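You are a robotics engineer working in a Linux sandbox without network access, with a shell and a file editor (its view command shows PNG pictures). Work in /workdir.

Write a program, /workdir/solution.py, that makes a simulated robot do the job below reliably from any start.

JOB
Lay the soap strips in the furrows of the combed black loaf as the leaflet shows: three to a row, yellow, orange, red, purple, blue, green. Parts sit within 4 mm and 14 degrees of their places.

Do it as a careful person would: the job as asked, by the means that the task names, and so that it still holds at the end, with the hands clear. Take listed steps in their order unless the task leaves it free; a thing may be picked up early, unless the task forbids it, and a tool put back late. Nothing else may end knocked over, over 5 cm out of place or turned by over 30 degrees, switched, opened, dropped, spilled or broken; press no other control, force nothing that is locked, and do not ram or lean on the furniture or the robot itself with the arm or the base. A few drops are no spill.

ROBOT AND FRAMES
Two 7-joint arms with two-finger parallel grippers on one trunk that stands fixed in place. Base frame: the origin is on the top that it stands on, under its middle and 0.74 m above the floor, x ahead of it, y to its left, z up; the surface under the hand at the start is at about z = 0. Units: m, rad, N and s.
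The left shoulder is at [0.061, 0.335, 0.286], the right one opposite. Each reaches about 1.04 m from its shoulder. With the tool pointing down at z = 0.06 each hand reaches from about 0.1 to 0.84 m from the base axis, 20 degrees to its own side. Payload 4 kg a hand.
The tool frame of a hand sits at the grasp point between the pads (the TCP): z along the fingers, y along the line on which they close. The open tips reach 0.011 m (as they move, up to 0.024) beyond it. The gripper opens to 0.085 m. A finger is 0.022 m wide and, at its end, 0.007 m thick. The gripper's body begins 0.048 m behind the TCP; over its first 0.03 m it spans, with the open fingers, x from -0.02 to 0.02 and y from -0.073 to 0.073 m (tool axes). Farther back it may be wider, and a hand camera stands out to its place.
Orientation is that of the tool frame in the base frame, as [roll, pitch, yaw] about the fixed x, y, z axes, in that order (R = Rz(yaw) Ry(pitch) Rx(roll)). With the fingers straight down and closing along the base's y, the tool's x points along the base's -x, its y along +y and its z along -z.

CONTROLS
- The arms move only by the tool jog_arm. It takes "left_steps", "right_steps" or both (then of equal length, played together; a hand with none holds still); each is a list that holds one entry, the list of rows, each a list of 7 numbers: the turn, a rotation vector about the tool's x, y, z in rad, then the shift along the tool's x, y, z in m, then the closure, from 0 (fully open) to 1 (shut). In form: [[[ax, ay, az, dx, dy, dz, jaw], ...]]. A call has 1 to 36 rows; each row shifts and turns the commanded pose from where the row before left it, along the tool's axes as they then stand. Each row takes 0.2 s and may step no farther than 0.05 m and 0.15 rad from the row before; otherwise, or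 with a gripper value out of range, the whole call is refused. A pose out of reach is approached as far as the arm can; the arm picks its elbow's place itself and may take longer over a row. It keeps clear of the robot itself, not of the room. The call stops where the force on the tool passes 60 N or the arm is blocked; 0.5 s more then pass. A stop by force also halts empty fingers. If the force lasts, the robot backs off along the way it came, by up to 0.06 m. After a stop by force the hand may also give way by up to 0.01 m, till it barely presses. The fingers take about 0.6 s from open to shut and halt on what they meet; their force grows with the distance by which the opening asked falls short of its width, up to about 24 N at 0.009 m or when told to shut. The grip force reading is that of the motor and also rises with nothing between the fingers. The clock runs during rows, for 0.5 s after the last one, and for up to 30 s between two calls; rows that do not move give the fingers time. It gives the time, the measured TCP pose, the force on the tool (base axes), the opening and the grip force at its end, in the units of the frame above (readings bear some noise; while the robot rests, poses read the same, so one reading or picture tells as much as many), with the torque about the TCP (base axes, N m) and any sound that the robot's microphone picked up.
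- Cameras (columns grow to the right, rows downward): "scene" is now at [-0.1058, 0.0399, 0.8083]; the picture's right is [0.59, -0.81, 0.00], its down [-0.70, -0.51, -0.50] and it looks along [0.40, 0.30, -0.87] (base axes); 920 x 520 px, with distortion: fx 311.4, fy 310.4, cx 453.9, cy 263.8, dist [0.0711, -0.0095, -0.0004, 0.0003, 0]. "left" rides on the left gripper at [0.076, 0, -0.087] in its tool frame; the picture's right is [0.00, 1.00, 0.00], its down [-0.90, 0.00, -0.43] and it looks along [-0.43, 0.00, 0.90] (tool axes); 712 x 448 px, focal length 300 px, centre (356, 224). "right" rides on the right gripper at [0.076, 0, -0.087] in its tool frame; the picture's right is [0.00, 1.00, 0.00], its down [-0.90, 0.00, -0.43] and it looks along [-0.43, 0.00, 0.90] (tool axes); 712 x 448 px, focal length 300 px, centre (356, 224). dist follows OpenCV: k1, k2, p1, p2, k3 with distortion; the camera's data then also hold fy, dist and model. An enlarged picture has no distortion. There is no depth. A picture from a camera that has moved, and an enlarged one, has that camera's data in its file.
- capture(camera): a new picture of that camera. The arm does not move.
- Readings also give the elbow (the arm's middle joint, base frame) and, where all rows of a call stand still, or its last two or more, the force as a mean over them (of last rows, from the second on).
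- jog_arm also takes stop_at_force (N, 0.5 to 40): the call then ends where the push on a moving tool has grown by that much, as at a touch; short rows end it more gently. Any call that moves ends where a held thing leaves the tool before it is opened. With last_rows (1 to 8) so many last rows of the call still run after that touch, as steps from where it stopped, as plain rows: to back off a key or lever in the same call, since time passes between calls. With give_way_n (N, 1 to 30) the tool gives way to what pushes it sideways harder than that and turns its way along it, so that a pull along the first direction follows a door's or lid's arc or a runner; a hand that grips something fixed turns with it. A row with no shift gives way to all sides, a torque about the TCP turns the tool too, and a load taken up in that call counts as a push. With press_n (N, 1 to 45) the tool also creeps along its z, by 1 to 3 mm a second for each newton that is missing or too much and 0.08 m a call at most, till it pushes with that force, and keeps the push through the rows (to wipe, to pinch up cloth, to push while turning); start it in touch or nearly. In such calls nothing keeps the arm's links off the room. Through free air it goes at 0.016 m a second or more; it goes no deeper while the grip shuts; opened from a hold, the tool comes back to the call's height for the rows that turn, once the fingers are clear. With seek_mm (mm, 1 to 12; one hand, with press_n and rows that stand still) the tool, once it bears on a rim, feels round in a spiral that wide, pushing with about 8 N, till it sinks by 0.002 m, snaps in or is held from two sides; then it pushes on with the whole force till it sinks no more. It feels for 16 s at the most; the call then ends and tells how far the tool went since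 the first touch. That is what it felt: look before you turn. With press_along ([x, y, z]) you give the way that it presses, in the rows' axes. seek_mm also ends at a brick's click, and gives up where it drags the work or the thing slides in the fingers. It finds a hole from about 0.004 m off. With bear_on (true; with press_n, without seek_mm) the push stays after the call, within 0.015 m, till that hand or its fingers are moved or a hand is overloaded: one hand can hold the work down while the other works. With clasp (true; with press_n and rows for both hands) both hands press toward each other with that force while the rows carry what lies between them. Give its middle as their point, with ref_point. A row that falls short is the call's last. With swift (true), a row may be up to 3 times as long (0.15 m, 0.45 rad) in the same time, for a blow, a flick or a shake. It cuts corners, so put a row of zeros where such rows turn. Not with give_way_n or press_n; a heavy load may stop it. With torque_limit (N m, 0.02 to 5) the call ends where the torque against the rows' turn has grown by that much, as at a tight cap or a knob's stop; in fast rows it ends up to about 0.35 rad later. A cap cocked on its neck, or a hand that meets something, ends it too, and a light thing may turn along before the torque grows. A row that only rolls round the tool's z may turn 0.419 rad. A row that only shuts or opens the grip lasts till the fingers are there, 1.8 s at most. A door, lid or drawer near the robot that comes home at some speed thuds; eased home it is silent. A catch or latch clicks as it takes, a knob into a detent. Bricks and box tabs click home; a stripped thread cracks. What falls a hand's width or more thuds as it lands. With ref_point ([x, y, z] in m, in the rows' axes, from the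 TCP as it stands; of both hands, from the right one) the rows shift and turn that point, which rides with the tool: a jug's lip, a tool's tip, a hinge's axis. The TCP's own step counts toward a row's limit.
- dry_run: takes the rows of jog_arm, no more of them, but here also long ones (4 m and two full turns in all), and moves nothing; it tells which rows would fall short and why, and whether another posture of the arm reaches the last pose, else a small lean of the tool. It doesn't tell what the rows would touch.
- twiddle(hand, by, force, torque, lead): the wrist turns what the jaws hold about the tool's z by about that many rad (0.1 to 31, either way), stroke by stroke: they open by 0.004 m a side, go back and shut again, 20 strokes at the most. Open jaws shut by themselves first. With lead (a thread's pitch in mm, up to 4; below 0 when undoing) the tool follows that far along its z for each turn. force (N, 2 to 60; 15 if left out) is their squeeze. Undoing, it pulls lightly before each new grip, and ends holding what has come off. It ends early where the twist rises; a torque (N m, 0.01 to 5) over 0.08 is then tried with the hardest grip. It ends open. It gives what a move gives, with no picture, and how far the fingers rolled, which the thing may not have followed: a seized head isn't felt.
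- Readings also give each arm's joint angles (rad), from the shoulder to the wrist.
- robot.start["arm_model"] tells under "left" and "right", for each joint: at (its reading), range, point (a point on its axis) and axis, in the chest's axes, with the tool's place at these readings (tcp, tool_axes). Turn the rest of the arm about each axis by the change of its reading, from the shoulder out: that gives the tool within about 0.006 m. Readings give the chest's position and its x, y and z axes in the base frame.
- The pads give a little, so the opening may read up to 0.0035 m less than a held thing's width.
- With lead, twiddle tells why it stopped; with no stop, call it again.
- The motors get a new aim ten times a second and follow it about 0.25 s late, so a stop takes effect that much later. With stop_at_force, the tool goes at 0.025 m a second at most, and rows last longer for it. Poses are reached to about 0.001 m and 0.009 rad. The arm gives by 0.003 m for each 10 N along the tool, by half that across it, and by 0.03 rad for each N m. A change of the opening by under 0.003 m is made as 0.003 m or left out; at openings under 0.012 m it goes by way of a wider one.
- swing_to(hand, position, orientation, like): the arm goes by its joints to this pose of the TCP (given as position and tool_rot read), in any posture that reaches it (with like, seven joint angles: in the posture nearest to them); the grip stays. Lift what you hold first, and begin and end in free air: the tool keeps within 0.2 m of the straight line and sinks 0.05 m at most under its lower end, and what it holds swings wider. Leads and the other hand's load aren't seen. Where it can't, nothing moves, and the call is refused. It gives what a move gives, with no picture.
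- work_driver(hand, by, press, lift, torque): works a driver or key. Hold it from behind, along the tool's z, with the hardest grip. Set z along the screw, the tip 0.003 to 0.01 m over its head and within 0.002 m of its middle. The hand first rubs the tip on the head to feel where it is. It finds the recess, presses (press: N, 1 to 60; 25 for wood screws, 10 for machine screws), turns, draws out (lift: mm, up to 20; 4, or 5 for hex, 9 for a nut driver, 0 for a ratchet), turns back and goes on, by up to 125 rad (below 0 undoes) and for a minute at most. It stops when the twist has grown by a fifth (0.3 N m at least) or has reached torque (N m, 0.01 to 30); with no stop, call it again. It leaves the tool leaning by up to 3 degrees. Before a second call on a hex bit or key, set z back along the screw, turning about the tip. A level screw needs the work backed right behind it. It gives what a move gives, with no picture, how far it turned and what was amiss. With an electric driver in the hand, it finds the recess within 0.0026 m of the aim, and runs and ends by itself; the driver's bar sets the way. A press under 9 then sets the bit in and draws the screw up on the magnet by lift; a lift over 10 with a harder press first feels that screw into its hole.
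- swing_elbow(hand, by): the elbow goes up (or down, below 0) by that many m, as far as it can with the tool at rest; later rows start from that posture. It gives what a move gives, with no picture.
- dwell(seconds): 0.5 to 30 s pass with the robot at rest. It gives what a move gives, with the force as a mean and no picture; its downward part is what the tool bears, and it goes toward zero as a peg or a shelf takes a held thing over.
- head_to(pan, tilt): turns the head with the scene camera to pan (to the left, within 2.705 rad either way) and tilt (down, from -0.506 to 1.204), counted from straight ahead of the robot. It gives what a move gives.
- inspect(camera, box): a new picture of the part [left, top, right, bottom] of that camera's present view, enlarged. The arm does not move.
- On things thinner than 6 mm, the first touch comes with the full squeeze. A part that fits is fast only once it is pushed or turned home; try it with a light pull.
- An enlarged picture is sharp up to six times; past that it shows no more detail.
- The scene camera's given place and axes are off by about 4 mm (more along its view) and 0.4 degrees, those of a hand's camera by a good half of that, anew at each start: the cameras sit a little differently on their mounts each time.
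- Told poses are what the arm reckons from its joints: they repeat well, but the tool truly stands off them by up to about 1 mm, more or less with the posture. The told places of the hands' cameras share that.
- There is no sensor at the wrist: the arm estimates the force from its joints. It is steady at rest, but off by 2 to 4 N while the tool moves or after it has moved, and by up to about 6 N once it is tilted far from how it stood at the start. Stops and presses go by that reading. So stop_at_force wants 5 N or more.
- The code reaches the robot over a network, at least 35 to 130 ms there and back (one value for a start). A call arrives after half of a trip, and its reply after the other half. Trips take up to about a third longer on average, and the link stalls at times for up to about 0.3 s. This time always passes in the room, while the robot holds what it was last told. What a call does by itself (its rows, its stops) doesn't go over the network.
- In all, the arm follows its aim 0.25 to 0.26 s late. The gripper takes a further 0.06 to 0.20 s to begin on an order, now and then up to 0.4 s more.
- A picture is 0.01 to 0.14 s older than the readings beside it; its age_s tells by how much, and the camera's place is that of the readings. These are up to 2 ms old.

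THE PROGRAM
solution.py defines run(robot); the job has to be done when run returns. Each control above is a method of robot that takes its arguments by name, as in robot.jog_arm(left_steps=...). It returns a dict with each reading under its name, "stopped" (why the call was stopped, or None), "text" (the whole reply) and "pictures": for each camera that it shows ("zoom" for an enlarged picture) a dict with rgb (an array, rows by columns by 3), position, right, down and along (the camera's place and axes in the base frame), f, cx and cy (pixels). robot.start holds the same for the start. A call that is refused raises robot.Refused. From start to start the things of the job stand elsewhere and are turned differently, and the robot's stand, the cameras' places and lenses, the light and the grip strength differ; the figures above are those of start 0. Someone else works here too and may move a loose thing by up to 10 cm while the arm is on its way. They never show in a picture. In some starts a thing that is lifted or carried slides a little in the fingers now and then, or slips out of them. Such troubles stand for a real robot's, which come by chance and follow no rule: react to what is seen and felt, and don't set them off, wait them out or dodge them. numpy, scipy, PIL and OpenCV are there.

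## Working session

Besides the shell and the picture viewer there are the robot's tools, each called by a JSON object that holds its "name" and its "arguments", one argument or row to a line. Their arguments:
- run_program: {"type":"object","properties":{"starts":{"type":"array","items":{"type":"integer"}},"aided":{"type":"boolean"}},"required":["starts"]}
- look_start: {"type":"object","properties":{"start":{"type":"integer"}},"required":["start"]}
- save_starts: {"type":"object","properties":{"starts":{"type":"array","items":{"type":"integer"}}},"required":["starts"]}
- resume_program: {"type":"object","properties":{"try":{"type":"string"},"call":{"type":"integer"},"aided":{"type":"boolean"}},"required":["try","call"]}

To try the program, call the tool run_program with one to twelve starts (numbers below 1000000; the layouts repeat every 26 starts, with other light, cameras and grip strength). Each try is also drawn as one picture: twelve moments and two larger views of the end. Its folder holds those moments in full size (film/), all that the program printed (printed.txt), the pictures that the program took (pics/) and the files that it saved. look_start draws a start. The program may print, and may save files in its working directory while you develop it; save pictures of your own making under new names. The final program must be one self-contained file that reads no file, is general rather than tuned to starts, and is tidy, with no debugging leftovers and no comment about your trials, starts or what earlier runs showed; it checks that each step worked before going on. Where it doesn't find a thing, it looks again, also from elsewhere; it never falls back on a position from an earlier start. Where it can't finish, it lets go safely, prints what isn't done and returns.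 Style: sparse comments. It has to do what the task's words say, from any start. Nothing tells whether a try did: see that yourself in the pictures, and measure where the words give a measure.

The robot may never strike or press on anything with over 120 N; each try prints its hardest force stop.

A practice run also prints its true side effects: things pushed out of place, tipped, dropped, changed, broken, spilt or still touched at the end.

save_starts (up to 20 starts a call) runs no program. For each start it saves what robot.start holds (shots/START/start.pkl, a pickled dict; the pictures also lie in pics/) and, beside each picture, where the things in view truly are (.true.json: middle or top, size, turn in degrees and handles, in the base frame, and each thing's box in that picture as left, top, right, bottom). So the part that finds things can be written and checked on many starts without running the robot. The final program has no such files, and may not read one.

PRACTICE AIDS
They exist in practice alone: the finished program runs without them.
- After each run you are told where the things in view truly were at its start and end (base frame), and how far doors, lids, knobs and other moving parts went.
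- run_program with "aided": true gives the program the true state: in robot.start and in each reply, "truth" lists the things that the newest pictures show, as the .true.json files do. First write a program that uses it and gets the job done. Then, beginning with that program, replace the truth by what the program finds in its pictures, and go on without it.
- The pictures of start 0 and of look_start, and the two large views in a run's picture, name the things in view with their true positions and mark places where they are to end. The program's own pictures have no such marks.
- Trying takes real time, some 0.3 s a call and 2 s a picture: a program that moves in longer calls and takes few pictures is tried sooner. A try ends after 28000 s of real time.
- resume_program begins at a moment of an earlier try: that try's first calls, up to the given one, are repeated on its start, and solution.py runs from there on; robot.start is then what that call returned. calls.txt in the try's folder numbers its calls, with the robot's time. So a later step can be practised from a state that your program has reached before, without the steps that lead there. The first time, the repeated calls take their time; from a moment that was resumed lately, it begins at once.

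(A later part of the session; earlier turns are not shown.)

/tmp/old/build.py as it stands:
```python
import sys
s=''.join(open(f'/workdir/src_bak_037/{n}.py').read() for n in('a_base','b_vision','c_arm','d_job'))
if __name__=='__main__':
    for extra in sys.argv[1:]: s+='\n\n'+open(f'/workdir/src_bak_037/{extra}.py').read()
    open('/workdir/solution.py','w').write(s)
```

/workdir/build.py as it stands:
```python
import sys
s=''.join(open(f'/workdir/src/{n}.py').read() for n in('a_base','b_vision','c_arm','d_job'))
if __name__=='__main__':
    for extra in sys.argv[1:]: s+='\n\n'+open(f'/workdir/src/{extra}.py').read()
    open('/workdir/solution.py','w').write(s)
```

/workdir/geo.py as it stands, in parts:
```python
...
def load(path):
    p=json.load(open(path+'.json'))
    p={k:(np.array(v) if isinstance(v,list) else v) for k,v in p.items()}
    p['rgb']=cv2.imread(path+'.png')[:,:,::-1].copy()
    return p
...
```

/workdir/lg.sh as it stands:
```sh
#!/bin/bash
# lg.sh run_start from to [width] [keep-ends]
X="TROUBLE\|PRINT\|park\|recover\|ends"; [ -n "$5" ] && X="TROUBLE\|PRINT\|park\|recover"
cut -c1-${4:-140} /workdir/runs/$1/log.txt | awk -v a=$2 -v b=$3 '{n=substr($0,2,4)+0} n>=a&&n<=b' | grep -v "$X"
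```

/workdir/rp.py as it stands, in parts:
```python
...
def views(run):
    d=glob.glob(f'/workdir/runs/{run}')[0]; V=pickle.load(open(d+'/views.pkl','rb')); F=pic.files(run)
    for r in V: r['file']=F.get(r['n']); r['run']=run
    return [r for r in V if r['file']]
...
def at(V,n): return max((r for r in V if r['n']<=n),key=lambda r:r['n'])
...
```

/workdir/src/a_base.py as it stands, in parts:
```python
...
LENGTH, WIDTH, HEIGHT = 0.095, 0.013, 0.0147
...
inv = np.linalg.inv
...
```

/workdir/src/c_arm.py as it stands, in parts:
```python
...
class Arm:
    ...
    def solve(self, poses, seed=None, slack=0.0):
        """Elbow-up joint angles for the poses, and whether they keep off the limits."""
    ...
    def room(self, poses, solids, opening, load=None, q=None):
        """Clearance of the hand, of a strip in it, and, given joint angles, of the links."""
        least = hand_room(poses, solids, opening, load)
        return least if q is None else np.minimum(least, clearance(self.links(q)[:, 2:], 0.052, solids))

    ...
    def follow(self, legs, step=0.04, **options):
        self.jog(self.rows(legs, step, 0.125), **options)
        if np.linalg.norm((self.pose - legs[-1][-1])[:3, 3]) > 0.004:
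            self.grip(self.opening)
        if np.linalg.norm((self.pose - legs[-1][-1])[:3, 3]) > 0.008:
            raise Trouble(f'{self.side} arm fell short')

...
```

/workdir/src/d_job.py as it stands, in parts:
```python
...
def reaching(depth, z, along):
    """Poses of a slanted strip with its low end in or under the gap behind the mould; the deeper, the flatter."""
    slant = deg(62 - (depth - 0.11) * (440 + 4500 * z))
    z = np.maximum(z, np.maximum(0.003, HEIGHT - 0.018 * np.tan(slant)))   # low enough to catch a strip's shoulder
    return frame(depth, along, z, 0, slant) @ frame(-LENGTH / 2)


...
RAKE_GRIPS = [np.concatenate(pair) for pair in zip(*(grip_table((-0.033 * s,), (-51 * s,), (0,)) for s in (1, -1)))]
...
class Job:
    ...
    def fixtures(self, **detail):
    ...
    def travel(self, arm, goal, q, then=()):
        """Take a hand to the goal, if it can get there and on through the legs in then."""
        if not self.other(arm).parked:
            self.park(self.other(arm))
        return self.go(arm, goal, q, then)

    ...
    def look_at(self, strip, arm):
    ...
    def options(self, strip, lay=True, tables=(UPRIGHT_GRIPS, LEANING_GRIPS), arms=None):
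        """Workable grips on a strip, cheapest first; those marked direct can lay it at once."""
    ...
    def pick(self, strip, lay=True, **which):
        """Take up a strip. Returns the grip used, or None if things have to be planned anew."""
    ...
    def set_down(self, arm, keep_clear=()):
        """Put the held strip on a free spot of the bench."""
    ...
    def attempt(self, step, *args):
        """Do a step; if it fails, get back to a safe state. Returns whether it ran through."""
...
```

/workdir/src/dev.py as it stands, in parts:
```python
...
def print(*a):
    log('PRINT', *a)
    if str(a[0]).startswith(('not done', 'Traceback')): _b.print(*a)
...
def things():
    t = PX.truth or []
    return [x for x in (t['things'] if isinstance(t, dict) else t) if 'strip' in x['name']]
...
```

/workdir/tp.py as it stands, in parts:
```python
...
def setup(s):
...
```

```bash
cd /workdir && cat > t14.py <<'EOF'
from tp import *
job=setup(3); job.strips=[]; job.laid={(0,0)}; F=job.fixtures(); arm=job.arms[0]
held = next(held for held in RAKE_GRIPS[1] if held[0, 0] > 0 and held[0, 3] > 0)
d=np.arange(.11,.211,.01)
for z in (0,.01,.021):
    P=job.bench@reaching(d,z+0*d,0)@inv(held); print(z,(arm.room(P,F,WIDTH,held)*1000).round())
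    q,ok=arm.solve(P); print(ok*1,q[:,3].round(2),q[:,5].round(2))
S=pickle.load(open('shots/3/start.pkl','rb')); print(np.round(S['arm_model']['left']['range'],2))
EOF
python t14.py
```

```text
0 [ 8. 12. 16. 19. 17. 17. 15. 11.  7.  4. -0.]
[1 1 1 1 1 1 1 0 0 0 0] [1.7  1.77 1.85 1.92 1.99 2.07 2.14 2.2  2.27 2.33 2.38] [ 1.    0.88  0.77  0.65  0.52  0.38  0.24  0.1  -0.09 -0.24 -0.42]
0.01 [ 8. 12. 15. 19. 17. 15. 14. 13.  9.  2. -9.]
[1 1 1 1 1 1 0 0 0 0 0] [1.69 1.78 1.86 1.95 2.03 2.11 2.19 2.27 2.34 2.4  2.46] [ 1.01  0.89  0.76  0.62  0.48  0.33  0.17  0.06 -0.22 -0.42 -0.63]
0.021 [  9.  11.  14.  14.  11.   9.   8.   8.   7.  -1. -15.]
[1 1 1 1 1 1 0 0 0 0 0] [1.68 1.78 1.88 1.97 2.06 2.16 2.25 2.33 2.41 2.48 2.54] [ 1.04  0.91  0.76  0.61  0.45  0.27  0.1  -0.14 -0.36 -0.6  -0.86]
[[-3.05  3.05]
 [-2.2   2.2 ]
 [-3.05  3.05]
 [ 0.03  2.53]
 [-3.05  3.05]
 [-2.04  2.04]
 [-3.05  3.05]]
```

```bash
cd /workdir && cat > src/x_rake.py <<'EOF'
CAP = 600
SLOTS = SLOTS[15:]
_free = Job.free_stuck
DONE = []
def free_stuck(self):
    if not DONE:
        DONE.append(1)
        rng = np.random.default_rng(int(abs(JOB.robot.start['pictures']['scene']['f']) * 1000))
        def build():
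            target = max(self.strips, key=lambda s: (inv(self.bench) @ s.pose)[0, 3] - 9 * (abs((inv(self.bench) @ s.pose)[1, 3]) > .15))
            arm = self.arms[0]
            self.look_at(target, arm)
            which = dict(tables=[RAKE_GRIPS], arms=[arm]); option = None
            for _ in range(4):
                helpers = {s: next((o.cost for o in self.options(s, **which)), np.inf) for s in self.strips if s is not target}
                option = option or self.pick(min(helpers, key=helpers.get), lay=False, **which)
            v = (inv(self.bench) @ target.pose)[1, 3] + rng.choice([0, 0, .008, -.008, .015])
            for D in np.arange(rng.uniform(.145, .172), .13, -.005):
                corners = (0.112, 0.12), (0.112, 0.05), (0.112, 0), (D, 0), (.112, 0)
                legs = [self.bench @ reaching(*np.linspace(a, b, 40).T, v) @ inv(arm.held) for a, b in zip(corners, corners[1:] + corners[:1])]
                q, ok = arm.solve(np.stack([leg[0] for leg in legs]))
                if ok.all() and self.travel(arm, legs[0][0], q[0], legs):
                    arm.follow(legs, .005, stop_at_force=10); break
            self.set_down(arm); target.checked = target.whole = False
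            self.look_at(target, arm)
            log('PLANTED', D, [(t['centre'], t['yaw'], t.get('tilt')) for t in things() if t['centre'][0] > .5])
            for s in self.strips: s.failures = 0
        self.attempt(build)
    _free(self)
Job.free_stuck = free_stuck
EOF
python build.py dev x_rake
```

```text
(no output)
```

{"name": "run_program", "arguments": {
  "starts": [8,34,60,86,112,138],
  "aided": true
}}

```text
start 8: the program ran to its end; ended at 398 s after 226 calls; force stops 0; side effects: none; picture: runs/039_start8/film.png
truly, at the start (base frame, m): yellow soap strip middle [0.088, -0.159, 0.007], turned 77.0 degrees; yellow soap strip middle [0.304, 0.32, 0.007], turned -18.0 degrees; yellow soap strip middle [0.361, 0.379, 0.007], turned -13.0 degrees; orange soap strip middle [0.15, 0.019, 0.007], turned 69.0 degrees; orange soap strip middle [0.22, -0.078, 0.007], turned -3.0 degrees; orange soap strip middle [0.48, -0.148, 0.007], turned -79.0 degrees; red soap strip middle [0.149, -0.265, 0.007], turned -166.0 degrees; red soap strip middle [0.24, 0.142, 0.007], turned 1.0 degrees; red soap strip middle [0.26, 0.014, 0.007], turned -11.0 degrees; purple soap strip middle [0.092, 0.165, 0.007], turned 129.0 degrees; purple soap strip middle [0.177, 0.388, 0.007], turned 13.0 degrees; purple soap strip middle [0.239, 0.075, 0.007], turned 13.0 degrees; blue soap strip middle [0.222, 0.209, 0.007], turned 12.0 degrees; blue soap strip middle [0.209, -0.139, 0.007], turned 19.0 degrees; blue soap strip middle [0.391, -0.254, 0.007], turned 1.0 degrees; green soap strip middle [0.409, -0.167, 0.007], turned -70.0 degrees
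truly, at the end (base frame, m): yellow soap strip middle [0.088, -0.159, 0.007], turned 77.0 degrees; yellow soap strip middle [0.304, 0.32, 0.007], turned -18.0 degrees; yellow soap strip middle [0.361, 0.379, 0.007], turned -13.0 degrees; orange soap strip middle [0.15, 0.019, 0.007], turned 69.0 degrees; orange soap strip middle [0.22, -0.078, 0.007], turned -3.0 degrees; orange soap strip middle [0.48, -0.148, 0.007], turned -79.0 degrees; red soap strip middle [0.326, -0.191, 0.007], turned -1.0 degrees; red soap strip middle [0.24, 0.142, 0.007], turned 1.0 degrees; red soap strip middle [0.26, 0.014, 0.007], turned -11.0 degrees; purple soap strip middle [0.146, 0.09, 0.016], turned 120.0 degrees; purple soap strip middle [0.177, 0.388, 0.007], turned 13.0 degrees; purple soap strip middle [0.239, 0.075, 0.007], turned 13.0 degrees; blue soap strip middle [0.222, 0.209, 0.007], turned 12.0 degrees; blue soap strip middle [0.209, -0.139, 0.007], turned 19.0 degrees; blue soap strip middle [0.39, -0.235, 0.007], turned 1.0 degrees; green soap strip middle [0.352, 0.08, 0.099], turned 90.0 degrees

start 34: the program ran to its end; ended at 601 s after 289 calls; force stops 0; side effects: none; picture: runs/039_start34/film.png
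truly, at the start (base frame, m): yellow soap strip middle [0.088, -0.159, 0.007], turned 77.0 degrees; yellow soap strip middle [0.304, 0.32, 0.007], turned -18.0 degrees; yellow soap strip middle [0.361, 0.379, 0.007], turned -13.0 degrees; orange soap strip middle [0.15, 0.019, 0.007], turned 69.0 degrees; orange soap strip middle [0.22, -0.078, 0.007], turned -3.0 degrees; orange soap strip middle [0.48, -0.148, 0.007], turned -79.0 degrees; red soap strip middle [0.149, -0.265, 0.007], turned -166.0 degrees; red soap strip middle [0.24, 0.142, 0.007], turned 1.0 degrees; red soap strip middle [0.26, 0.014, 0.007], turned -11.0 degrees; purple soap strip middle [0.092, 0.165, 0.007], turned 129.0 degrees; purple soap strip middle [0.177, 0.388, 0.007], turned 13.0 degrees; purple soap strip middle [0.239, 0.075, 0.007], turned 13.0 degrees; blue soap strip middle [0.222, 0.209, 0.007], turned 12.0 degrees; blue soap strip middle [0.209, -0.139, 0.007], turned 19.0 degrees; blue soap strip middle [0.391, -0.254, 0.007], turned 1.0 degrees; green soap strip middle [0.409, -0.167, 0.007], turned -70.0 degrees
truly, at the end (base frame, m): yellow soap strip middle [0.088, -0.159, 0.007], turned 77.0 degrees; yellow soap strip middle [0.304, 0.32, 0.007], turned -18.0 degrees; yellow soap strip middle [0.361, 0.379, 0.007], turned -13.0 degrees; orange soap strip middle [0.15, 0.019, 0.007], turned 69.0 degrees; orange soap strip middle [0.22, -0.078, 0.007], turned -3.0 degrees; orange soap strip middle [0.48, -0.148, 0.007], turned -79.0 degrees; red soap strip middle [0.327, -0.19, 0.007], turned 0.0 degrees; red soap strip middle [0.24, 0.142, 0.007], turned 1.0 degrees; red soap strip middle [0.26, 0.014, 0.007], turned -11.0 degrees; purple soap strip middle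 [0.239, -0.221, 0.007], turned -90.0 degrees; purple soap strip middle [0.177, 0.388, 0.007], turned 13.0 degrees; purple soap strip middle [0.239, 0.075, 0.007], turned 13.0 degrees; blue soap strip middle [0.222, 0.209, 0.007], turned 12.0 degrees; blue soap strip middle [0.209, -0.139, 0.007], turned 19.0 degrees; blue soap strip middle [0.391, -0.235, 0.007], turned 1.0 degrees; green soap strip middle [0.352, 0.082, 0.099], turned -90.0 degrees
not done: CAP

start 60: the program ran to its end; ended at 537 s after 297 calls; force stops 0; side effects: none; picture: runs/039_start60/film.png
truly, at the start (base frame, m): yellow soap strip middle [0.088, -0.159, 0.007], turned 77.0 degrees; yellow soap strip middle [0.304, 0.32, 0.007], turned -18.0 degrees; yellow soap strip middle [0.361, 0.379, 0.007], turned -13.0 degrees; orange soap strip middle [0.15, 0.019, 0.007], turned 69.0 degrees; orange soap strip middle [0.22, -0.078, 0.007], turned -3.0 degrees; orange soap strip middle [0.48, -0.148, 0.007], turned -79.0 degrees; red soap strip middle [0.149, -0.265, 0.007], turned -166.0 degrees; red soap strip middle [0.24, 0.142, 0.007], turned 1.0 degrees; red soap strip middle [0.26, 0.014, 0.007], turned -11.0 degrees; purple soap strip middle [0.092, 0.165, 0.007], turned 129.0 degrees; purple soap strip middle [0.177, 0.388, 0.007], turned 13.0 degrees; purple soap strip middle [0.239, 0.075, 0.007], turned 13.0 degrees; blue soap strip middle [0.222, 0.209, 0.007], turned 12.0 degrees; blue soap strip middle [0.209, -0.139, 0.007], turned 19.0 degrees; blue soap strip middle [0.391, -0.254, 0.007], turned 1.0 degrees; green soap strip middle [0.409, -0.167, 0.007], turned -70.0 degrees
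truly, at the end (base frame, m): yellow soap strip middle [0.088, -0.159, 0.007], turned 77.0 degrees; yellow soap strip middle [0.304, 0.32, 0.007], turned -18.0 degrees; yellow soap strip middle [0.361, 0.379, 0.007], turned -13.0 degrees; orange soap strip middle [0.15, 0.019, 0.007], turned 69.0 degrees; orange soap strip middle [0.22, -0.078, 0.007], turned -3.0 degrees; orange soap strip middle [0.48, -0.148, 0.007], turned -79.0 degrees; red soap strip middle [0.149, -0.265, 0.007], turned -166.0 degrees; red soap strip middle [0.24, 0.142, 0.007], turned 1.0 degrees; red soap strip middle [0.26, 0.014, 0.007], turned -11.0 degrees; purple soap strip middle [0.268, -0.218, 0.007], turned 0.0 degrees; purple soap strip middle [0.177, 0.388, 0.007], turned 13.0 degrees; purple soap strip middle [0.239, 0.075, 0.007], turned 13.0 degrees; blue soap strip middle [0.222, 0.209, 0.007], turned 12.0 degrees; blue soap strip middle [0.209, -0.139, 0.007], turned 19.0 degrees; blue soap strip middle [0.391, -0.236, 0.007], turned 1.0 degrees; green soap strip middle [0.352, -0.019, 0.099], turned 90.0 degrees

start 86: the program ran to its end; ended at 483 s after 261 calls; force stops 0; side effects: none; picture: runs/039_start86/film.png
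truly, at the start (base frame, m): yellow soap strip middle [0.088, -0.159, 0.007], turned 77.0 degrees; yellow soap strip middle [0.304, 0.32, 0.007], turned -18.0 degrees; yellow soap strip middle [0.361, 0.379, 0.007], turned -13.0 degrees; orange soap strip middle [0.15, 0.019, 0.007], turned 69.0 degrees; orange soap strip middle [0.22, -0.078, 0.007], turned -3.0 degrees; orange soap strip middle [0.48, -0.148, 0.007], turned -79.0 degrees; red soap strip middle [0.149, -0.265, 0.007], turned -166.0 degrees; red soap strip middle [0.24, 0.142, 0.007], turned 1.0 degrees; red soap strip middle [0.26, 0.014, 0.007], turned -11.0 degrees; purple soap strip middle [0.092, 0.165, 0.007], turned 129.0 degrees; purple soap strip middle [0.177, 0.388, 0.007], turned 13.0 degrees; purple soap strip middle [0.239, 0.075, 0.007], turned 13.0 degrees; blue soap strip middle [0.222, 0.209, 0.007], turned 12.0 degrees; blue soap strip middle [0.209, -0.139, 0.007], turned 19.0 degrees; blue soap strip middle [0.391, -0.254, 0.007], turned 1.0 degrees; green soap strip middle [0.409, -0.167, 0.007], turned -70.0 degrees
truly, at the end (base frame, m): yellow soap strip middle [0.088, -0.159, 0.007], turned 77.0 degrees; yellow soap strip middle [0.304, 0.32, 0.007], turned -18.0 degrees; yellow soap strip middle [0.361, 0.379, 0.007], turned -13.0 degrees; orange soap strip middle [0.15, 0.019, 0.007], turned 69.0 degrees; orange soap strip middle [0.22, -0.078, 0.007], turned -3.0 degrees; orange soap strip middle [0.029, -0.132, 0.007], turned -120.0 degrees; red soap strip middle [0.149, -0.265, 0.007], turned -166.0 degrees; red soap strip middle [0.24, 0.142, 0.007], turned 1.0 degrees; red soap strip middle [0.26, 0.014, 0.007], turned -11.0 degrees; purple soap strip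 middle [0.149, 0.139, 0.007], turned 90.0 degrees; purple soap strip middle [0.177, 0.388, 0.007], turned 13.0 degrees; purple soap strip middle [0.239, 0.075, 0.007], turned 13.0 degrees; blue soap strip middle [0.222, 0.209, 0.007], turned 12.0 degrees; blue soap strip middle [0.209, -0.139, 0.007], turned 19.0 degrees; blue soap strip middle [0.39, -0.235, 0.007], turned 1.0 degrees; green soap strip middle [0.352, -0.016, 0.099], turned -90.0 degrees

start 112: the program ran to its end; ended at 604 s after 329 calls; force stops 0; side effects: gt leaflet was pushed out of place; rb green2 is still touched; picture: runs/039_start112/film.png
truly, at the start (base frame, m): yellow soap strip middle [0.088, -0.159, 0.007], turned 77.0 degrees; yellow soap strip middle [0.304, 0.32, 0.007], turned -18.0 degrees; yellow soap strip middle [0.361, 0.379, 0.007], turned -13.0 degrees; orange soap strip middle [0.15, 0.019, 0.007], turned 69.0 degrees; orange soap strip middle [0.22, -0.078, 0.007], turned -3.0 degrees; orange soap strip middle [0.48, -0.148, 0.007], turned -79.0 degrees; red soap strip middle [0.149, -0.265, 0.007], turned -166.0 degrees; red soap strip middle [0.24, 0.142, 0.007], turned 1.0 degrees; red soap strip middle [0.26, 0.014, 0.007], turned -11.0 degrees; purple soap strip middle [0.092, 0.165, 0.007], turned 129.0 degrees; purple soap strip middle [0.177, 0.388, 0.007], turned 13.0 degrees; purple soap strip middle [0.239, 0.075, 0.007], turned 13.0 degrees; blue soap strip middle [0.222, 0.209, 0.007], turned 12.0 degrees; blue soap strip middle [0.209, -0.139, 0.007], turned 19.0 degrees; blue soap strip middle [0.391, -0.254, 0.007], turned 1.0 degrees; green soap strip middle [0.409, -0.167, 0.007], turned -70.0 degrees
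truly, at the end (base frame, m): yellow soap strip middle [0.088, -0.159, 0.007], turned 77.0 degrees; yellow soap strip middle [0.304, 0.32, 0.007], turned -18.0 degrees; yellow soap strip middle [0.361, 0.379, 0.007], turned -13.0 degrees; orange soap strip middle [0.15, 0.019, 0.007], turned 69.0 degrees; orange soap strip middle [0.22, -0.078, 0.007], turned -3.0 degrees; orange soap strip middle [0.48, -0.148, 0.007], turned -79.0 degrees; red soap strip middle [0.118, 0.17, 0.007], turned 90.0 degrees; red soap strip middle [0.24, 0.142, 0.007], turned 1.0 degrees; red soap strip middle [0.26, 0.014, 0.007], turned -11.0 degrees; purple soap strip middle [0.245, -0.172, 0.015], turned 117.0 degrees; purple soap strip middle [0.177, 0.388, 0.007], turned 13.0 degrees; purple soap strip middle [0.239, 0.075, 0.007], turned 13.0 degrees; blue soap strip middle [0.222, 0.209, 0.007], turned 12.0 degrees; blue soap strip middle [0.209, -0.139, 0.007], turned 19.0 degrees; blue soap strip middle [0.335, -0.255, 0.007], turned 2.0 degrees; green soap strip middle [0.352, -0.017, 0.099], turned -90.0 degrees
not done: CAP

start 138: the program ran to its end; ended at 520 s after 290 calls; force stops 0; side effects: none; picture: runs/039_start138/film.png
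truly, at the start (base frame, m): yellow soap strip middle [0.088, -0.159, 0.007], turned 77.0 degrees; yellow soap strip middle [0.304, 0.32, 0.007], turned -18.0 degrees; yellow soap strip middle [0.361, 0.379, 0.007], turned -13.0 degrees; orange soap strip middle [0.15, 0.019, 0.007], turned 69.0 degrees; orange soap strip middle [0.22, -0.078, 0.007], turned -3.0 degrees; orange soap strip middle [0.48, -0.148, 0.007], turned -79.0 degrees; red soap strip middle [0.149, -0.265, 0.007], turned -166.0 degrees; red soap strip middle [0.24, 0.142, 0.007], turned 1.0 degrees; red soap strip middle [0.26, 0.014, 0.007], turned -11.0 degrees; purple soap strip middle [0.092, 0.165, 0.007], turned 129.0 degrees; purple soap strip middle [0.177, 0.388, 0.007], turned 13.0 degrees; purple soap strip middle [0.239, 0.075, 0.007], turned 13.0 degrees; blue soap strip middle [0.222, 0.209, 0.007], turned 12.0 degrees; blue soap strip middle [0.209, -0.139, 0.007], turned 19.0 degrees; blue soap strip middle [0.391, -0.254, 0.007], turned 1.0 degrees; green soap strip middle [0.409, -0.167, 0.007], turned -70.0 degrees
truly, at the end (base frame, m): yellow soap strip middle [0.088, -0.159, 0.007], turned 77.0 degrees; yellow soap strip middle [0.304, 0.32, 0.007], turned -18.0 degrees; yellow soap strip middle [0.361, 0.379, 0.007], turned -13.0 degrees; orange soap strip middle [0.15, 0.019, 0.007], turned 69.0 degrees; orange soap strip middle [0.22, -0.078, 0.007], turned -3.0 degrees; orange soap strip middle [0.48, -0.148, 0.007], turned -79.0 degrees; red soap strip middle [0.239, -0.249, 0.007], turned -30.0 degrees; red soap strip middle [0.24, 0.142, 0.007], turned 1.0 degrees; red soap strip middle [0.26, 0.014, 0.007], turned -11.0 degrees; purple soap strip middle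 [0.419, -0.19, 0.007], turned 120.0 degrees; purple soap strip middle [0.177, 0.388, 0.007], turned 13.0 degrees; purple soap strip middle [0.239, 0.075, 0.007], turned 13.0 degrees; blue soap strip middle [0.222, 0.209, 0.007], turned 12.0 degrees; blue soap strip middle [0.209, -0.139, 0.007], turned 19.0 degrees; blue soap strip middle [0.32, -0.209, 0.007], turned 2.0 degrees; green soap strip middle [0.352, -0.015, 0.099], turned -89.0 degrees
```

```bash
cd /workdir && for s in 8 34 60 86 112 138; do echo == $s; grep "PLANTED\|rake\|STOP\|PRINT\|drag\|judge\|REACH\|swing" runs/039_start$s/log.txt | cut -c1-170; done
```

```text
== 8
[  54   97.5] PLANTED 0.1551664858620579 []
[  54   97.5] drag blue(0.390,-0.255,1)
[  57  111.4] drag blue(0.391,-0.255,1)
[  65  139.2] drag green(0.551,0.152,73)
[  65  139.2] rake green(0.551,0.152,73)
[  68  143.4] drag green(0.551,0.152,73)
[  68  143.4] rake green(0.551,0.152,73)
[  71  146.1] drag green(0.551,0.152,73)
[  71  146.1] rake green(0.551,0.152,73)
[  74  151.9] drag green(0.551,0.152,73)
[  74  151.9] rake green(0.551,0.152,73)
[  74  151.9] drag green(0.551,0.152,73)
[  74  151.9] rake green(0.551,0.152,73)
[  77  155.7] drag green(0.551,0.152,73)
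[  77  155.7] rake green(0.551,0.152,73)
[  85  173.3]    STOP stopped in row 5 (left hand): the held thing left the tool; the commanded pose is now the measured one
[  85  173.3]   rake TROUBLE left arm stopped in row 5 (left hand): the held thing left the tool; the commanded pose is now the measured one
[  85  173.3]   drag TROUBLE left arm stopped in row 5 (left hand): the held thing left the tool; the commanded pose is now the measured one
[  85  173.3] PRINT left arm stopped in row 5 (left hand): the held thing left the tool; the commanded pose is now the measured one
[  88  176.3] drag green(0.551,0.152,73)
[  88  176.3] rake green(0.551,0.152,73)
[  91  182.1] drag green(0.551,0.152,73)
[  91  182.1] rake green(0.551,0.152,73)
[ 112  232.7] drag green(0.493,0.163,75)
[ 115  238.8] drag green(0.494,0.162,72)
[ 146  299.0]   judge (5, 0) True 
[ 178  335.8]   judge (5, 1) True true [ 0.  -0.6] z 0.099 yaw 90.0 tilt 0
[ 218  384.7]   judge (5, 2) True 
== 34
[  51   93.2] PLANTED 0.15454488114287182 []
[  51   93.2] drag blue(0.392,-0.253,-179)
[  99  171.1]   judge (5, 0) True 
[ 132  211.8]   judge (5, 1) True true [-0.1  1.3] z 0.099 yaw -90.0 tilt 0
[ 157  256.2] drag green(0.556,0.156,87)
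[ 157  256.2] rake green(0.556,0.156,87)
[ 157  256.2] drag green(0.556,0.156,87)
[ 157  256.2] rake green(0.556,0.156,87)
[ 157  256.2] drag green(0.556,0.156,87)
[ 157  256.2] rake green(0.556,0.156,87)
[ 175  302.6] drag green(0.500,0.155,91)
[ 183  327.3] drag green(0.492,0.170,91)
[ 191  345.8] drag green(0.493,0.151,91)
[ 208  383.3] drag green(0.493,0.151,91)
[ 211  392.6] drag green(0.490,0.152,91)
[ 220  424.4] drag green(0.556,0.156,87)
[ 220  424.4] rake green(0.556,0.156,87)
[ 239  478.2] drag green(0.556,0.156,87)
[ 239  478.2] rake green(0.556,0.156,87)
[ 239  478.2] drag green(0.556,0.156,87)
[ 239  478.2] rake green(0.556,0.156,87)
[ 260  532.6] drag green(0.522,0.110,133)
[ 263  538.8] drag green(0.521,0.110,130)
[ 266  543.9] drag green(0.517,0.106,122)
[ 269  551.0] drag green(0.519,0.109,126)
[ 287  597.5]    STOP stopped in row 4 (left hand): the held thing left the tool; the commanded pose is now the measured one
[ 287  597.5] PRINT left arm stopped in row 4 (left hand): the held thing left the tool; the commanded pose is now the measured one
[ 290  600.6] PRINT not done: CAP
== 60
[  55   99.0] PLANTED 0.14964223744812277 []
[  55   99.0] drag blue(0.392,-0.255,-179)
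[ 100  166.5]   judge (5, 0) True true [-0.1 -1.8] z 0.099 yaw 90.0 tilt 0
[ 140  216.7]   judge (5, 1) True 
[ 146  224.1] drag green(0.553,0.150,83)
[ 146  224.1] rake green(0.553,0.150,83)
[ 146  224.1] drag green(0.553,0.150,83)
[ 146  224.1] rake green(0.553,0.150,83)
[ 146  224.1] drag green(0.553,0.150,83)
[ 146  224.1] rake green(0.553,0.150,83)
[ 149  231.8] drag green(0.553,0.150,83)
[ 149  231.8] rake green(0.553,0.150,83)
[ 171  285.7] drag green(0.553,0.150,83)
[ 171  285.7] rake green(0.553,0.150,83)
[ 189  327.4] drag green(0.553,0.150,83)
[ 189  327.4] rake green(0.553,0.150,83)
[ 189  327.4] drag green(0.553,0.150,83)
[ 189  327.4] rake green(0.553,0.150,83)
[ 211  379.7] drag green(0.488,0.160,78)
[ 214  386.8] drag green(0.488,0.159,78)
[ 289  525.2]   judge (5, 2) True 
== 86
[  53   92.7] PLANTED 0.14551736408997543 []
[  53   92.7] drag blue(0.393,-0.254,1)
[  61  119.2] drag green(0.547,0.158,93)
[  61  119.2] rake green(0.547,0.158,93)
[  64  123.0] drag green(0.547,0.158,93)
[  64  123.0] rake green(0.547,0.158,93)
[  86  177.3] drag green(0.495,0.155,89)
[  89  184.5] drag green(0.496,0.157,92)
[ 106  217.6] drag green(0.496,0.157,92)
[ 109  226.9] drag green(0.496,0.159,92)
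[ 117  254.6] drag green(0.547,0.158,93)
[ 117  254.6] rake green(0.547,0.158,93)
[ 172  349.4]   judge (5, 0) True true [-0.5 -0. ] z 0.099 yaw -90.0 tilt 0
[ 213  399.7]   judge (5, 1) True 
[ 227  429.8]    STOP stopped in row 4 (left hand): the force on the tool changed by as much as was asked; the commanded pose now lies on the row's line, as far along as 
[ 227  429.8] PRINT left arm stopped in row 4 (left hand): the force on the tool changed by as much as was asked; the commanded pose now lies on the row's line, as far al
[ 253  465.9]   judge (5, 2) True 
== 112
[  53   95.5] PLANTED 0.161075367913432 []
[  53   95.5] drag blue(0.391,-0.255,1)
[  95  159.5]   judge (5, 0) True true [-0.6  0.2] z 0.099 yaw -90.0 tilt 0
[ 134  208.5]   judge (5, 1) True 
[ 143  218.9] drag green(0.564,0.154,90)
[ 143  218.9] rake green(0.564,0.154,90)
[ 143  218.9] drag green(0.564,0.154,90)
[ 143  218.9] rake green(0.564,0.154,90)
[ 143  218.9] drag green(0.564,0.154,90)
[ 143  218.9] rake green(0.564,0.154,90)
[ 152  242.8] drag green(0.564,0.154,90)
[ 152  242.8] rake green(0.564,0.154,90)
[ 155  246.3] drag green(0.564,0.154,90)
[ 155  246.3] rake green(0.564,0.154,90)
[ 182  312.2] drag green(0.564,0.154,90)
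[ 182  312.2] rake green(0.564,0.154,90)
[ 189  324.7]    STOP stopped in row 5 (right hand): the held thing left the tool; the commanded pose is now the measured one
[ 189  324.7]   rake TROUBLE right arm stopped in row 5 (right hand): the held thing left the tool; the commanded pose is now the measured one
[ 189  324.7]   drag TROUBLE right arm stopped in row 5 (right hand): the held thing left the tool; the commanded pose is now the measured one
[ 189  324.7] PRINT right arm stopped in row 5 (right hand): the held thing left the tool; the commanded pose is now the measured one
[ 192  327.7] drag green(0.564,0.154,90)
[ 192  327.7] rake green(0.564,0.154,90)
[ 194  335.5] drag green(0.564,0.154,90)
[ 194  335.5] rake green(0.564,0.154,90)
[ 214  389.1] drag green(0.564,0.154,90)
[ 214  389.1] rake green(0.564,0.154,90)
[ 237  439.4] drag green(0.489,0.157,84)
[ 240  445.9] drag green(0.488,0.157,85)
[ 302  572.1]    STOP stopped in row 5 (left hand): the held thing left the tool; the commanded pose is now the measured one
[ 302  572.1] PRINT left arm stopped in row 5 (left hand): the held thing left the tool; the commanded pose is now the measured one
[ 314  583.2]    STOP stopped in row 5 (left hand): the held thing left the tool; the commanded pose is now the measured one
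[ 314  583.2] PRINT left arm stopped in row 5 (left hand): the held thing left the tool; the commanded pose is now the measured one
[ 330  603.7] PRINT not done: CAP
== 138
[  54   93.5] PLANTED 0.15368605350303902 []
[  54   93.5] drag blue(0.391,-0.254,1)
[  97  153.6]   judge (5, 0) True true [-0.1  1.6] z 0.099 yaw -89.0 tilt 0
[ 139  204.1]   judge (5, 1) True 
[ 145  211.5] drag green(0.559,0.152,84)
[ 145  211.5] rake green(0.559,0.152,84)
[ 145  211.5] drag green(0.559,0.152,84)
[ 145  211.5] rake green(0.559,0.152,84)
[ 145  211.5] drag green(0.559,0.152,84)
[ 145  211.5] rake green(0.559,0.152,84)
[ 163  261.0] drag green(0.499,0.155,82)
[ 181  299.6] drag green(0.498,0.154,83)
[ 184  307.6] drag green(0.497,0.158,82)
[ 194  340.2] drag green(0.496,0.262,82)
[ 202  356.2] drag green(0.499,0.275,82)
[ 211  380.3] drag green(0.499,0.276,81)
[ 282  508.1]   judge (5, 2) True 
```

View /workdir/runs/039_start112/film.png

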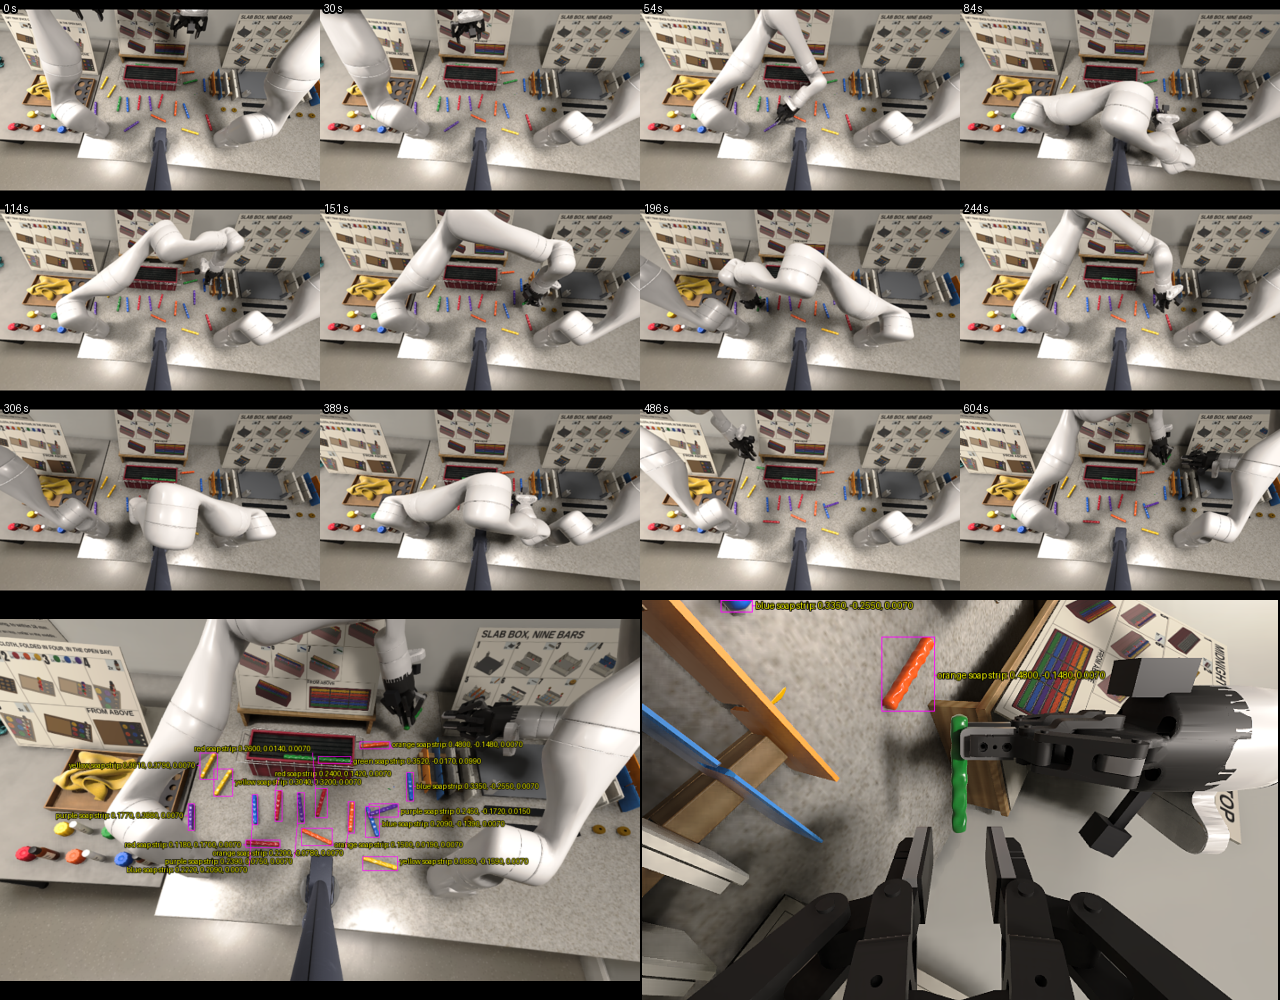

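```bash
cd /workdir && ./lg.sh 039_start112 214 275 230; sed -n 214,275p runs/039_start112/calls.txt | tr '\n' ';'; ls runs/039_start112/film runs/039_start112 | head -40; cat pic.py | head -20; cat rp.py
```

```text
[ 214  389.1] look_at green(0.564,0.154,90) left
[ 214  389.1]   -> None 
[ 214  389.1] pick green(0.564,0.154,90)
[ 214  389.1] drag green(0.564,0.154,90)
[ 214  389.1] rake green(0.564,0.154,90)
[ 214  389.1] pick red(0.390,-0.190,-180)
[ 222  399.1]   -> <left direct=False gap=0 w=0.0127 at=0.052 p=-51 r=0> held [0.013 0.   ] q [ 1.698  0.939  0.108  1.599  1.033  0.995 -2.396]
[ 227  420.6] set_down left
[ 234  432.5] look_at green(0.564,0.154,90) left
[ 234  432.5]   -> None 
[ 234  432.5] forget green(0.564,0.154,90)
[ 234  432.5] survey
[ 237  439.4]   known 16 seen 0.73 True orange(0.149,0.019,69) red(0.240,0.142,1) purple(0.239,0.074,13) blue(0.223,0.210,11) red(0.260,0.012,170) orange(0.479,-0.148,100) blue(0.390,-0.236,1) purple(0.177,0.388,13) blue(0.210,-0.
[ 237  439.4] pick green(0.489,0.157,84)
[ 237  439.4] drag green(0.489,0.157,84)
[ 237  439.4] look_at green(0.489,0.157,84) left
[ 240  445.9]   -> None 
[ 240  445.9] pick green(0.488,0.157,85)
[ 240  445.9] drag green(0.488,0.157,85)
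[ 250  480.3] forget green(0.482,0.317,85)
[ 250  480.3]   -> None 
[ 250  480.3] pick green(0.482,0.277,85)
[ 258  493.1]   -> <left direct=False gap=0 w=0.0143 at=0.042 p=-24 r=0> held [0.0265 0.    ] q [-0.672  0.702 -0.635  1.782 -0.017  0.859  1.806]
[ 258  493.1] set_down left
[ 265  503.8] pick green(0.181,0.260,0)
[ 272  521.4]   POSTURE ROLLED False True 0.2 
214 389.1 s capture;215 390.4 s dry_run;216 391.4 s jog_arm;217 391.5 s capture;218 393.2 s jog_arm;219 395.3 s jog_arm;220 396.3 s jog_arm;221 397.5 s jog_arm;222 399.1 s jog_arm;223 399.2 s dry_run;224 403.4 s jog_arm;225 411.5 s jog_arm;226 419.8 s jog_arm;227 420.6 s jog_arm;228 421.0 s dry_run;229 426.8 s jog_arm;230 428.2 s jog_arm;231 429.8 s jog_arm;232 431.0 s jog_arm;233 432.5 s jog_arm;234 432.6 s capture;235 435.8 s dry_run;236 439.4 s jog_arm;237 439.4 s capture;238 443.8 s dry_run;239 445.9 s jog_arm;240 446.0 s capture;241 450.2 s dry_run;242 458.0 s jog_arm;243 460.6 s jog_arm;244 460.6 s capture;245 462.0 s jog_arm;246 466.5 s jog_arm;247 474.4 s jog_arm;248 478.1 s jog_arm;249 480.3 s jog_arm;250 480.4 s capture;251 480.9 s dry_run;252 484.3 s jog_arm;253 484.4 s capture;254 485.6 s jog_arm;255 486.6 s jog_arm;256 490.2 s jog_arm;257 491.6 s jog_arm;258 493.1 s jog_arm;259 493.4 s dry_run;260 497.8 s jog_arm;261 499.1 s jog_arm;262 500.9 s jog_arm;263 502.2 s jog_arm;264 503.8 s jog_arm;265 503.9 s capture;266 504.4 s dry_run;267 510.3 s jog_arm;268 510.4 s dry_run;269 519.0 s jog_arm;270 521.4 s jog_arm;271 521.5 s capture;272 522.0 s inspect;273 523.4 s jog_arm;274 525.0 s jog_arm;275 526.4 s jog_arm;runs/039_start112:
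calls.txt
film
film.png
log.txt
pics
printed.txt
solution.py
views.pkl

runs/039_start112/film:
00_0s.png
01_30s.png
02_54s.png
03_84s.png
04_114s.png
05_151s.png
06_196s.png
07_244s.png
08_306s.png
09_389s.png
10_486s.png
11_604s.png
# pic.py run call... -> file names of the pictures taken at or just before these calls
import sys,glob,os
def files(run):
    d=sorted(glob.glob(f"/workdir/runs/{run}*"))[0]
    calls=[int(l.split()[0]) for l in open(d+'/calls.txt') if l.split()[-1] in('capture','inspect','head_to')]
    F=sorted((f for f in glob.glob(d+'/pics/*.png') if not os.path.basename(f).startswith('000')),key=lambda f:int(os.path.basename(f).split('_')[0]))
    return dict(zip(calls,F))
def at(run,c):
    F=files(run); return F[max(k for k in F if k<=c)]
if __name__=='__main__': print(*[at(sys.argv[1],int(c)) for c in sys.argv[2:]])
# replay of saved views: V=views('020_start2'); v=mk(rec)
import pickle,glob,os,build,geo,pic,sys
exec(build.s)
np.set_printoptions(precision=4, suppress=True, linewidth=200)
def views(run):
    d=glob.glob(f'/workdir/runs/{run}')[0]; V=pickle.load(open(d+'/views.pkl','rb')); F=pic.files(run)
    for r in V: r['file']=F.get(r['n']); r['run']=run
    return [r for r in V if r['file']]
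def mk(r):
    v=View(geo.load(r['file'][:-4]),r['pose'],r['mount'],r['width']); v.balance(r['cast']); return v
def at(V,n): return max((r for r in V if r['n']<=n),key=lambda r:r['n'])
def crop(r,x0=286,x1=426,y0=100,y1=400,k=2):
    im=cv2.imread(r['file'])[y0:y1,x0:x1]; im=cv2.resize(im,None,fx=k,fy=k,interpolation=cv2.INTER_CUBIC)
    cv2.putText(im,f"{r['run'][-2:]}:{r['n']}",(2,14),0,.5,(255,0,255),1); return im
```

```bash
cd /workdir && cat > t16.py <<'EOF'
from rp import *
V=views('039_start112')
ims=[]
for n in (237,240,244,250,253,265):
    r=at(V,n); print(r['n'],r['side'],r['pose'][:3,3],np.degrees(Rotation.from_matrix(r['pose'][:3,:3]).as_euler('xyz')).round())
    ims.append(cv2.resize(cv2.imread(r['file']),None,fx=.6,fy=.6))
a=[cv2.resize(cv2.imread(f'runs/039_start112/film/{f}'),(640,360)) for f in ('09_389s.png','10_486s.png')]
top=np.vstack([np.hstack(ims[:3]),np.hstack(ims[3:])]); b=np.hstack(a); b=cv2.resize(b,(top.shape[1],360))
cv2.imwrite('/tmp/m.png',np.vstack([top,b]))
EOF
python t16.py; grep -n "REACH\|dry:" runs/039_start112/log.txt | cut -c1-250
```

```text
237 left [ 0.5153 -0.1127  0.2687] [-180.  -25.   45.]
240 left [0.5134 0.0671 0.1603] [180. -25.  90.]
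244 left [0.502  0.1379 0.1647] [-180.   -7. -180.]
250 left [0.4957 0.2964 0.1646] [ 180.   -7. -180.]
253 left [0.4845 0.3188 0.1189] [180. -24. -95.]
265 left [0.2573 0.2598 0.1115] [-180.  -24. -180.]
79:[ 172  299.4]    dry: right hand would fall short: row 21, 22, 23, 24, 25, 26, 27, 28, 29, 30, 31, 32, 33, 34 (row 21: joint 6, 7 at its end (1 is at the shoulder); short by 0.013 m and 0.14 rad; another posture of the arm reaches the last pose)
80:[ 173  299.4]    dry: right hand would fall short: row 19, 20, 21, 22, 23, 24, 25, 26, 27, 28, 29 (row 19: joint 6, 7 at its end (1 is at the shoulder); short by 0.005 m and 0.175 rad; another posture of the arm reaches the last pose)
81:[ 174  299.4]    dry: right hand would fall short: row 23, 24, 25, 26, 27, 28, 29, 30, 31, 32, 33 (row 23: joint 6, 7 at its end (1 is at the shoulder); short by 0.039 m and 0.157 rad; another posture of the arm reaches the last pose)
82:[ 175  299.4]    dry: right hand would fall short: row 24, 25, 26, 27, 28, 29, 30, 31, 32, 33, 34, 35, 36 (row 24: joint 6, 7 at its end (1 is at the shoulder); short by 0.036 m and 0.122 rad; another posture of the arm reaches the last pose)
```

View /tmp/m.png

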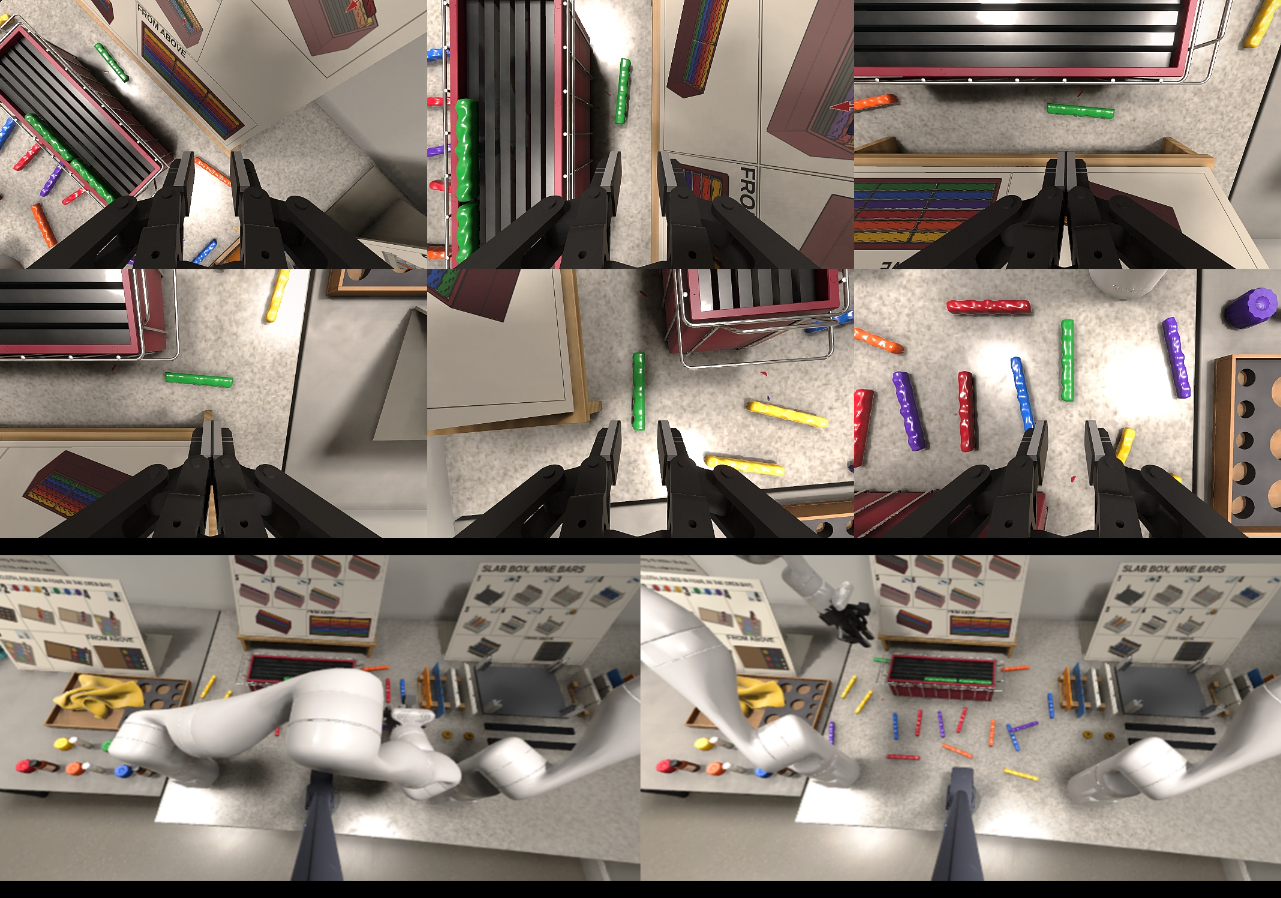

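```bash
cd /workdir && python - <<'EOF'
import cv2,glob,numpy as np
F=sorted(glob.glob('runs/039_start112/film/*.png'))
ims=[]
for f in F:
    im=cv2.imread(f); h,w=im.shape[:2]; c=cv2.resize(im[:int(h*.75),:w//2],(320,270)); cv2.putText(c,f.split('/')[-1],(3,260),0,.6,(255,0,255),2); ims.append(c)
cv2.imwrite('/tmp/m.png',np.vstack([np.hstack(ims[i:i+4]) for i in (0,4,8)]))
EOF
./lg.sh 039_start112 143 214 150 | grep -v "drag\|rake\|None"
```

```text
[ 143  218.9]   known 16 seen 0.7 True orange(0.149,0.019,69) red(0.240,0.142,1) purple(0.239,0.074,13) blue(0.223,0.209,12) red(0.260,0.012,170) oran
[ 143  218.9] pick green(0.564,0.154,90)
[ 143  218.9] look_at green(0.564,0.154,90) left
[ 143  218.9] pick green(0.564,0.154,90)
[ 143  218.9] look_at green(0.564,0.154,90) left
[ 143  218.9] pick green(0.564,0.154,90)
[ 143  218.9] pick red(0.149,-0.266,14)
[ 143  218.9] look_at red(0.149,-0.266,14) left
[ 152  242.8] pick green(0.564,0.154,90)
[ 152  242.8] pick red(0.149,-0.266,14)
[ 152  242.8] look_at red(0.149,-0.266,14) left
[ 155  246.3] pick green(0.564,0.154,90)
[ 155  246.3] pick purple(0.300,-0.189,180)
[ 166  274.4]   -> <right direct=False gap=0 w=0.0127 at=-0.052 p=51 r=0> held [ 0.013 -0.   ] q [ 0.061  0.96  -0.342  1.461 -0.028  1.597  2.756]
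[ 171  299.4] set_down right
[ 172  299.4]    dry: right hand would fall short: row 21, 22, 23, 24, 25, 26, 27, 28, 29, 30, 31, 32, 33, 34 (row 21: joint 6, 7 at its end (1 is at 
[ 173  299.4]    dry: right hand would fall short: row 19, 20, 21, 22, 23, 24, 25, 26, 27, 28, 29 (row 19: joint 6, 7 at its end (1 is at the shoulder
[ 174  299.4]    dry: right hand would fall short: row 23, 24, 25, 26, 27, 28, 29, 30, 31, 32, 33 (row 23: joint 6, 7 at its end (1 is at the shoulder
[ 175  299.4]    dry: right hand would fall short: row 24, 25, 26, 27, 28, 29, 30, 31, 32, 33, 34, 35, 36 (row 24: joint 6, 7 at its end (1 is at the 
[ 182  312.2] look_at green(0.564,0.154,90) right
[ 182  312.2] pick green(0.564,0.154,90)
[ 182  312.2] pick purple(0.271,-0.220,120)
[ 189  324.7]    STOP stopped in row 5 (right hand): the held thing left the tool; the commanded pose is now the measured one
[ 192  327.7] pick green(0.564,0.154,90)
[ 192  327.7] pick blue(0.210,-0.141,19)
[ 194  335.5] pick green(0.564,0.154,90)
[ 194  335.5] pick red(0.149,-0.266,14)
[ 202  353.3]   -> <left direct=False gap=0 w=0.0127 at=0.052 p=-51 r=0> held [0.013 0.   ] q [ 0.623  1.335 -0.754  0.826 -0.091  1.436  1.948]
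[ 207  378.3] set_down left
[ 214  389.1] look_at green(0.564,0.154,90) left
[ 214  389.1] pick green(0.564,0.154,90)
[ 214  389.1] pick red(0.390,-0.190,-180)
```

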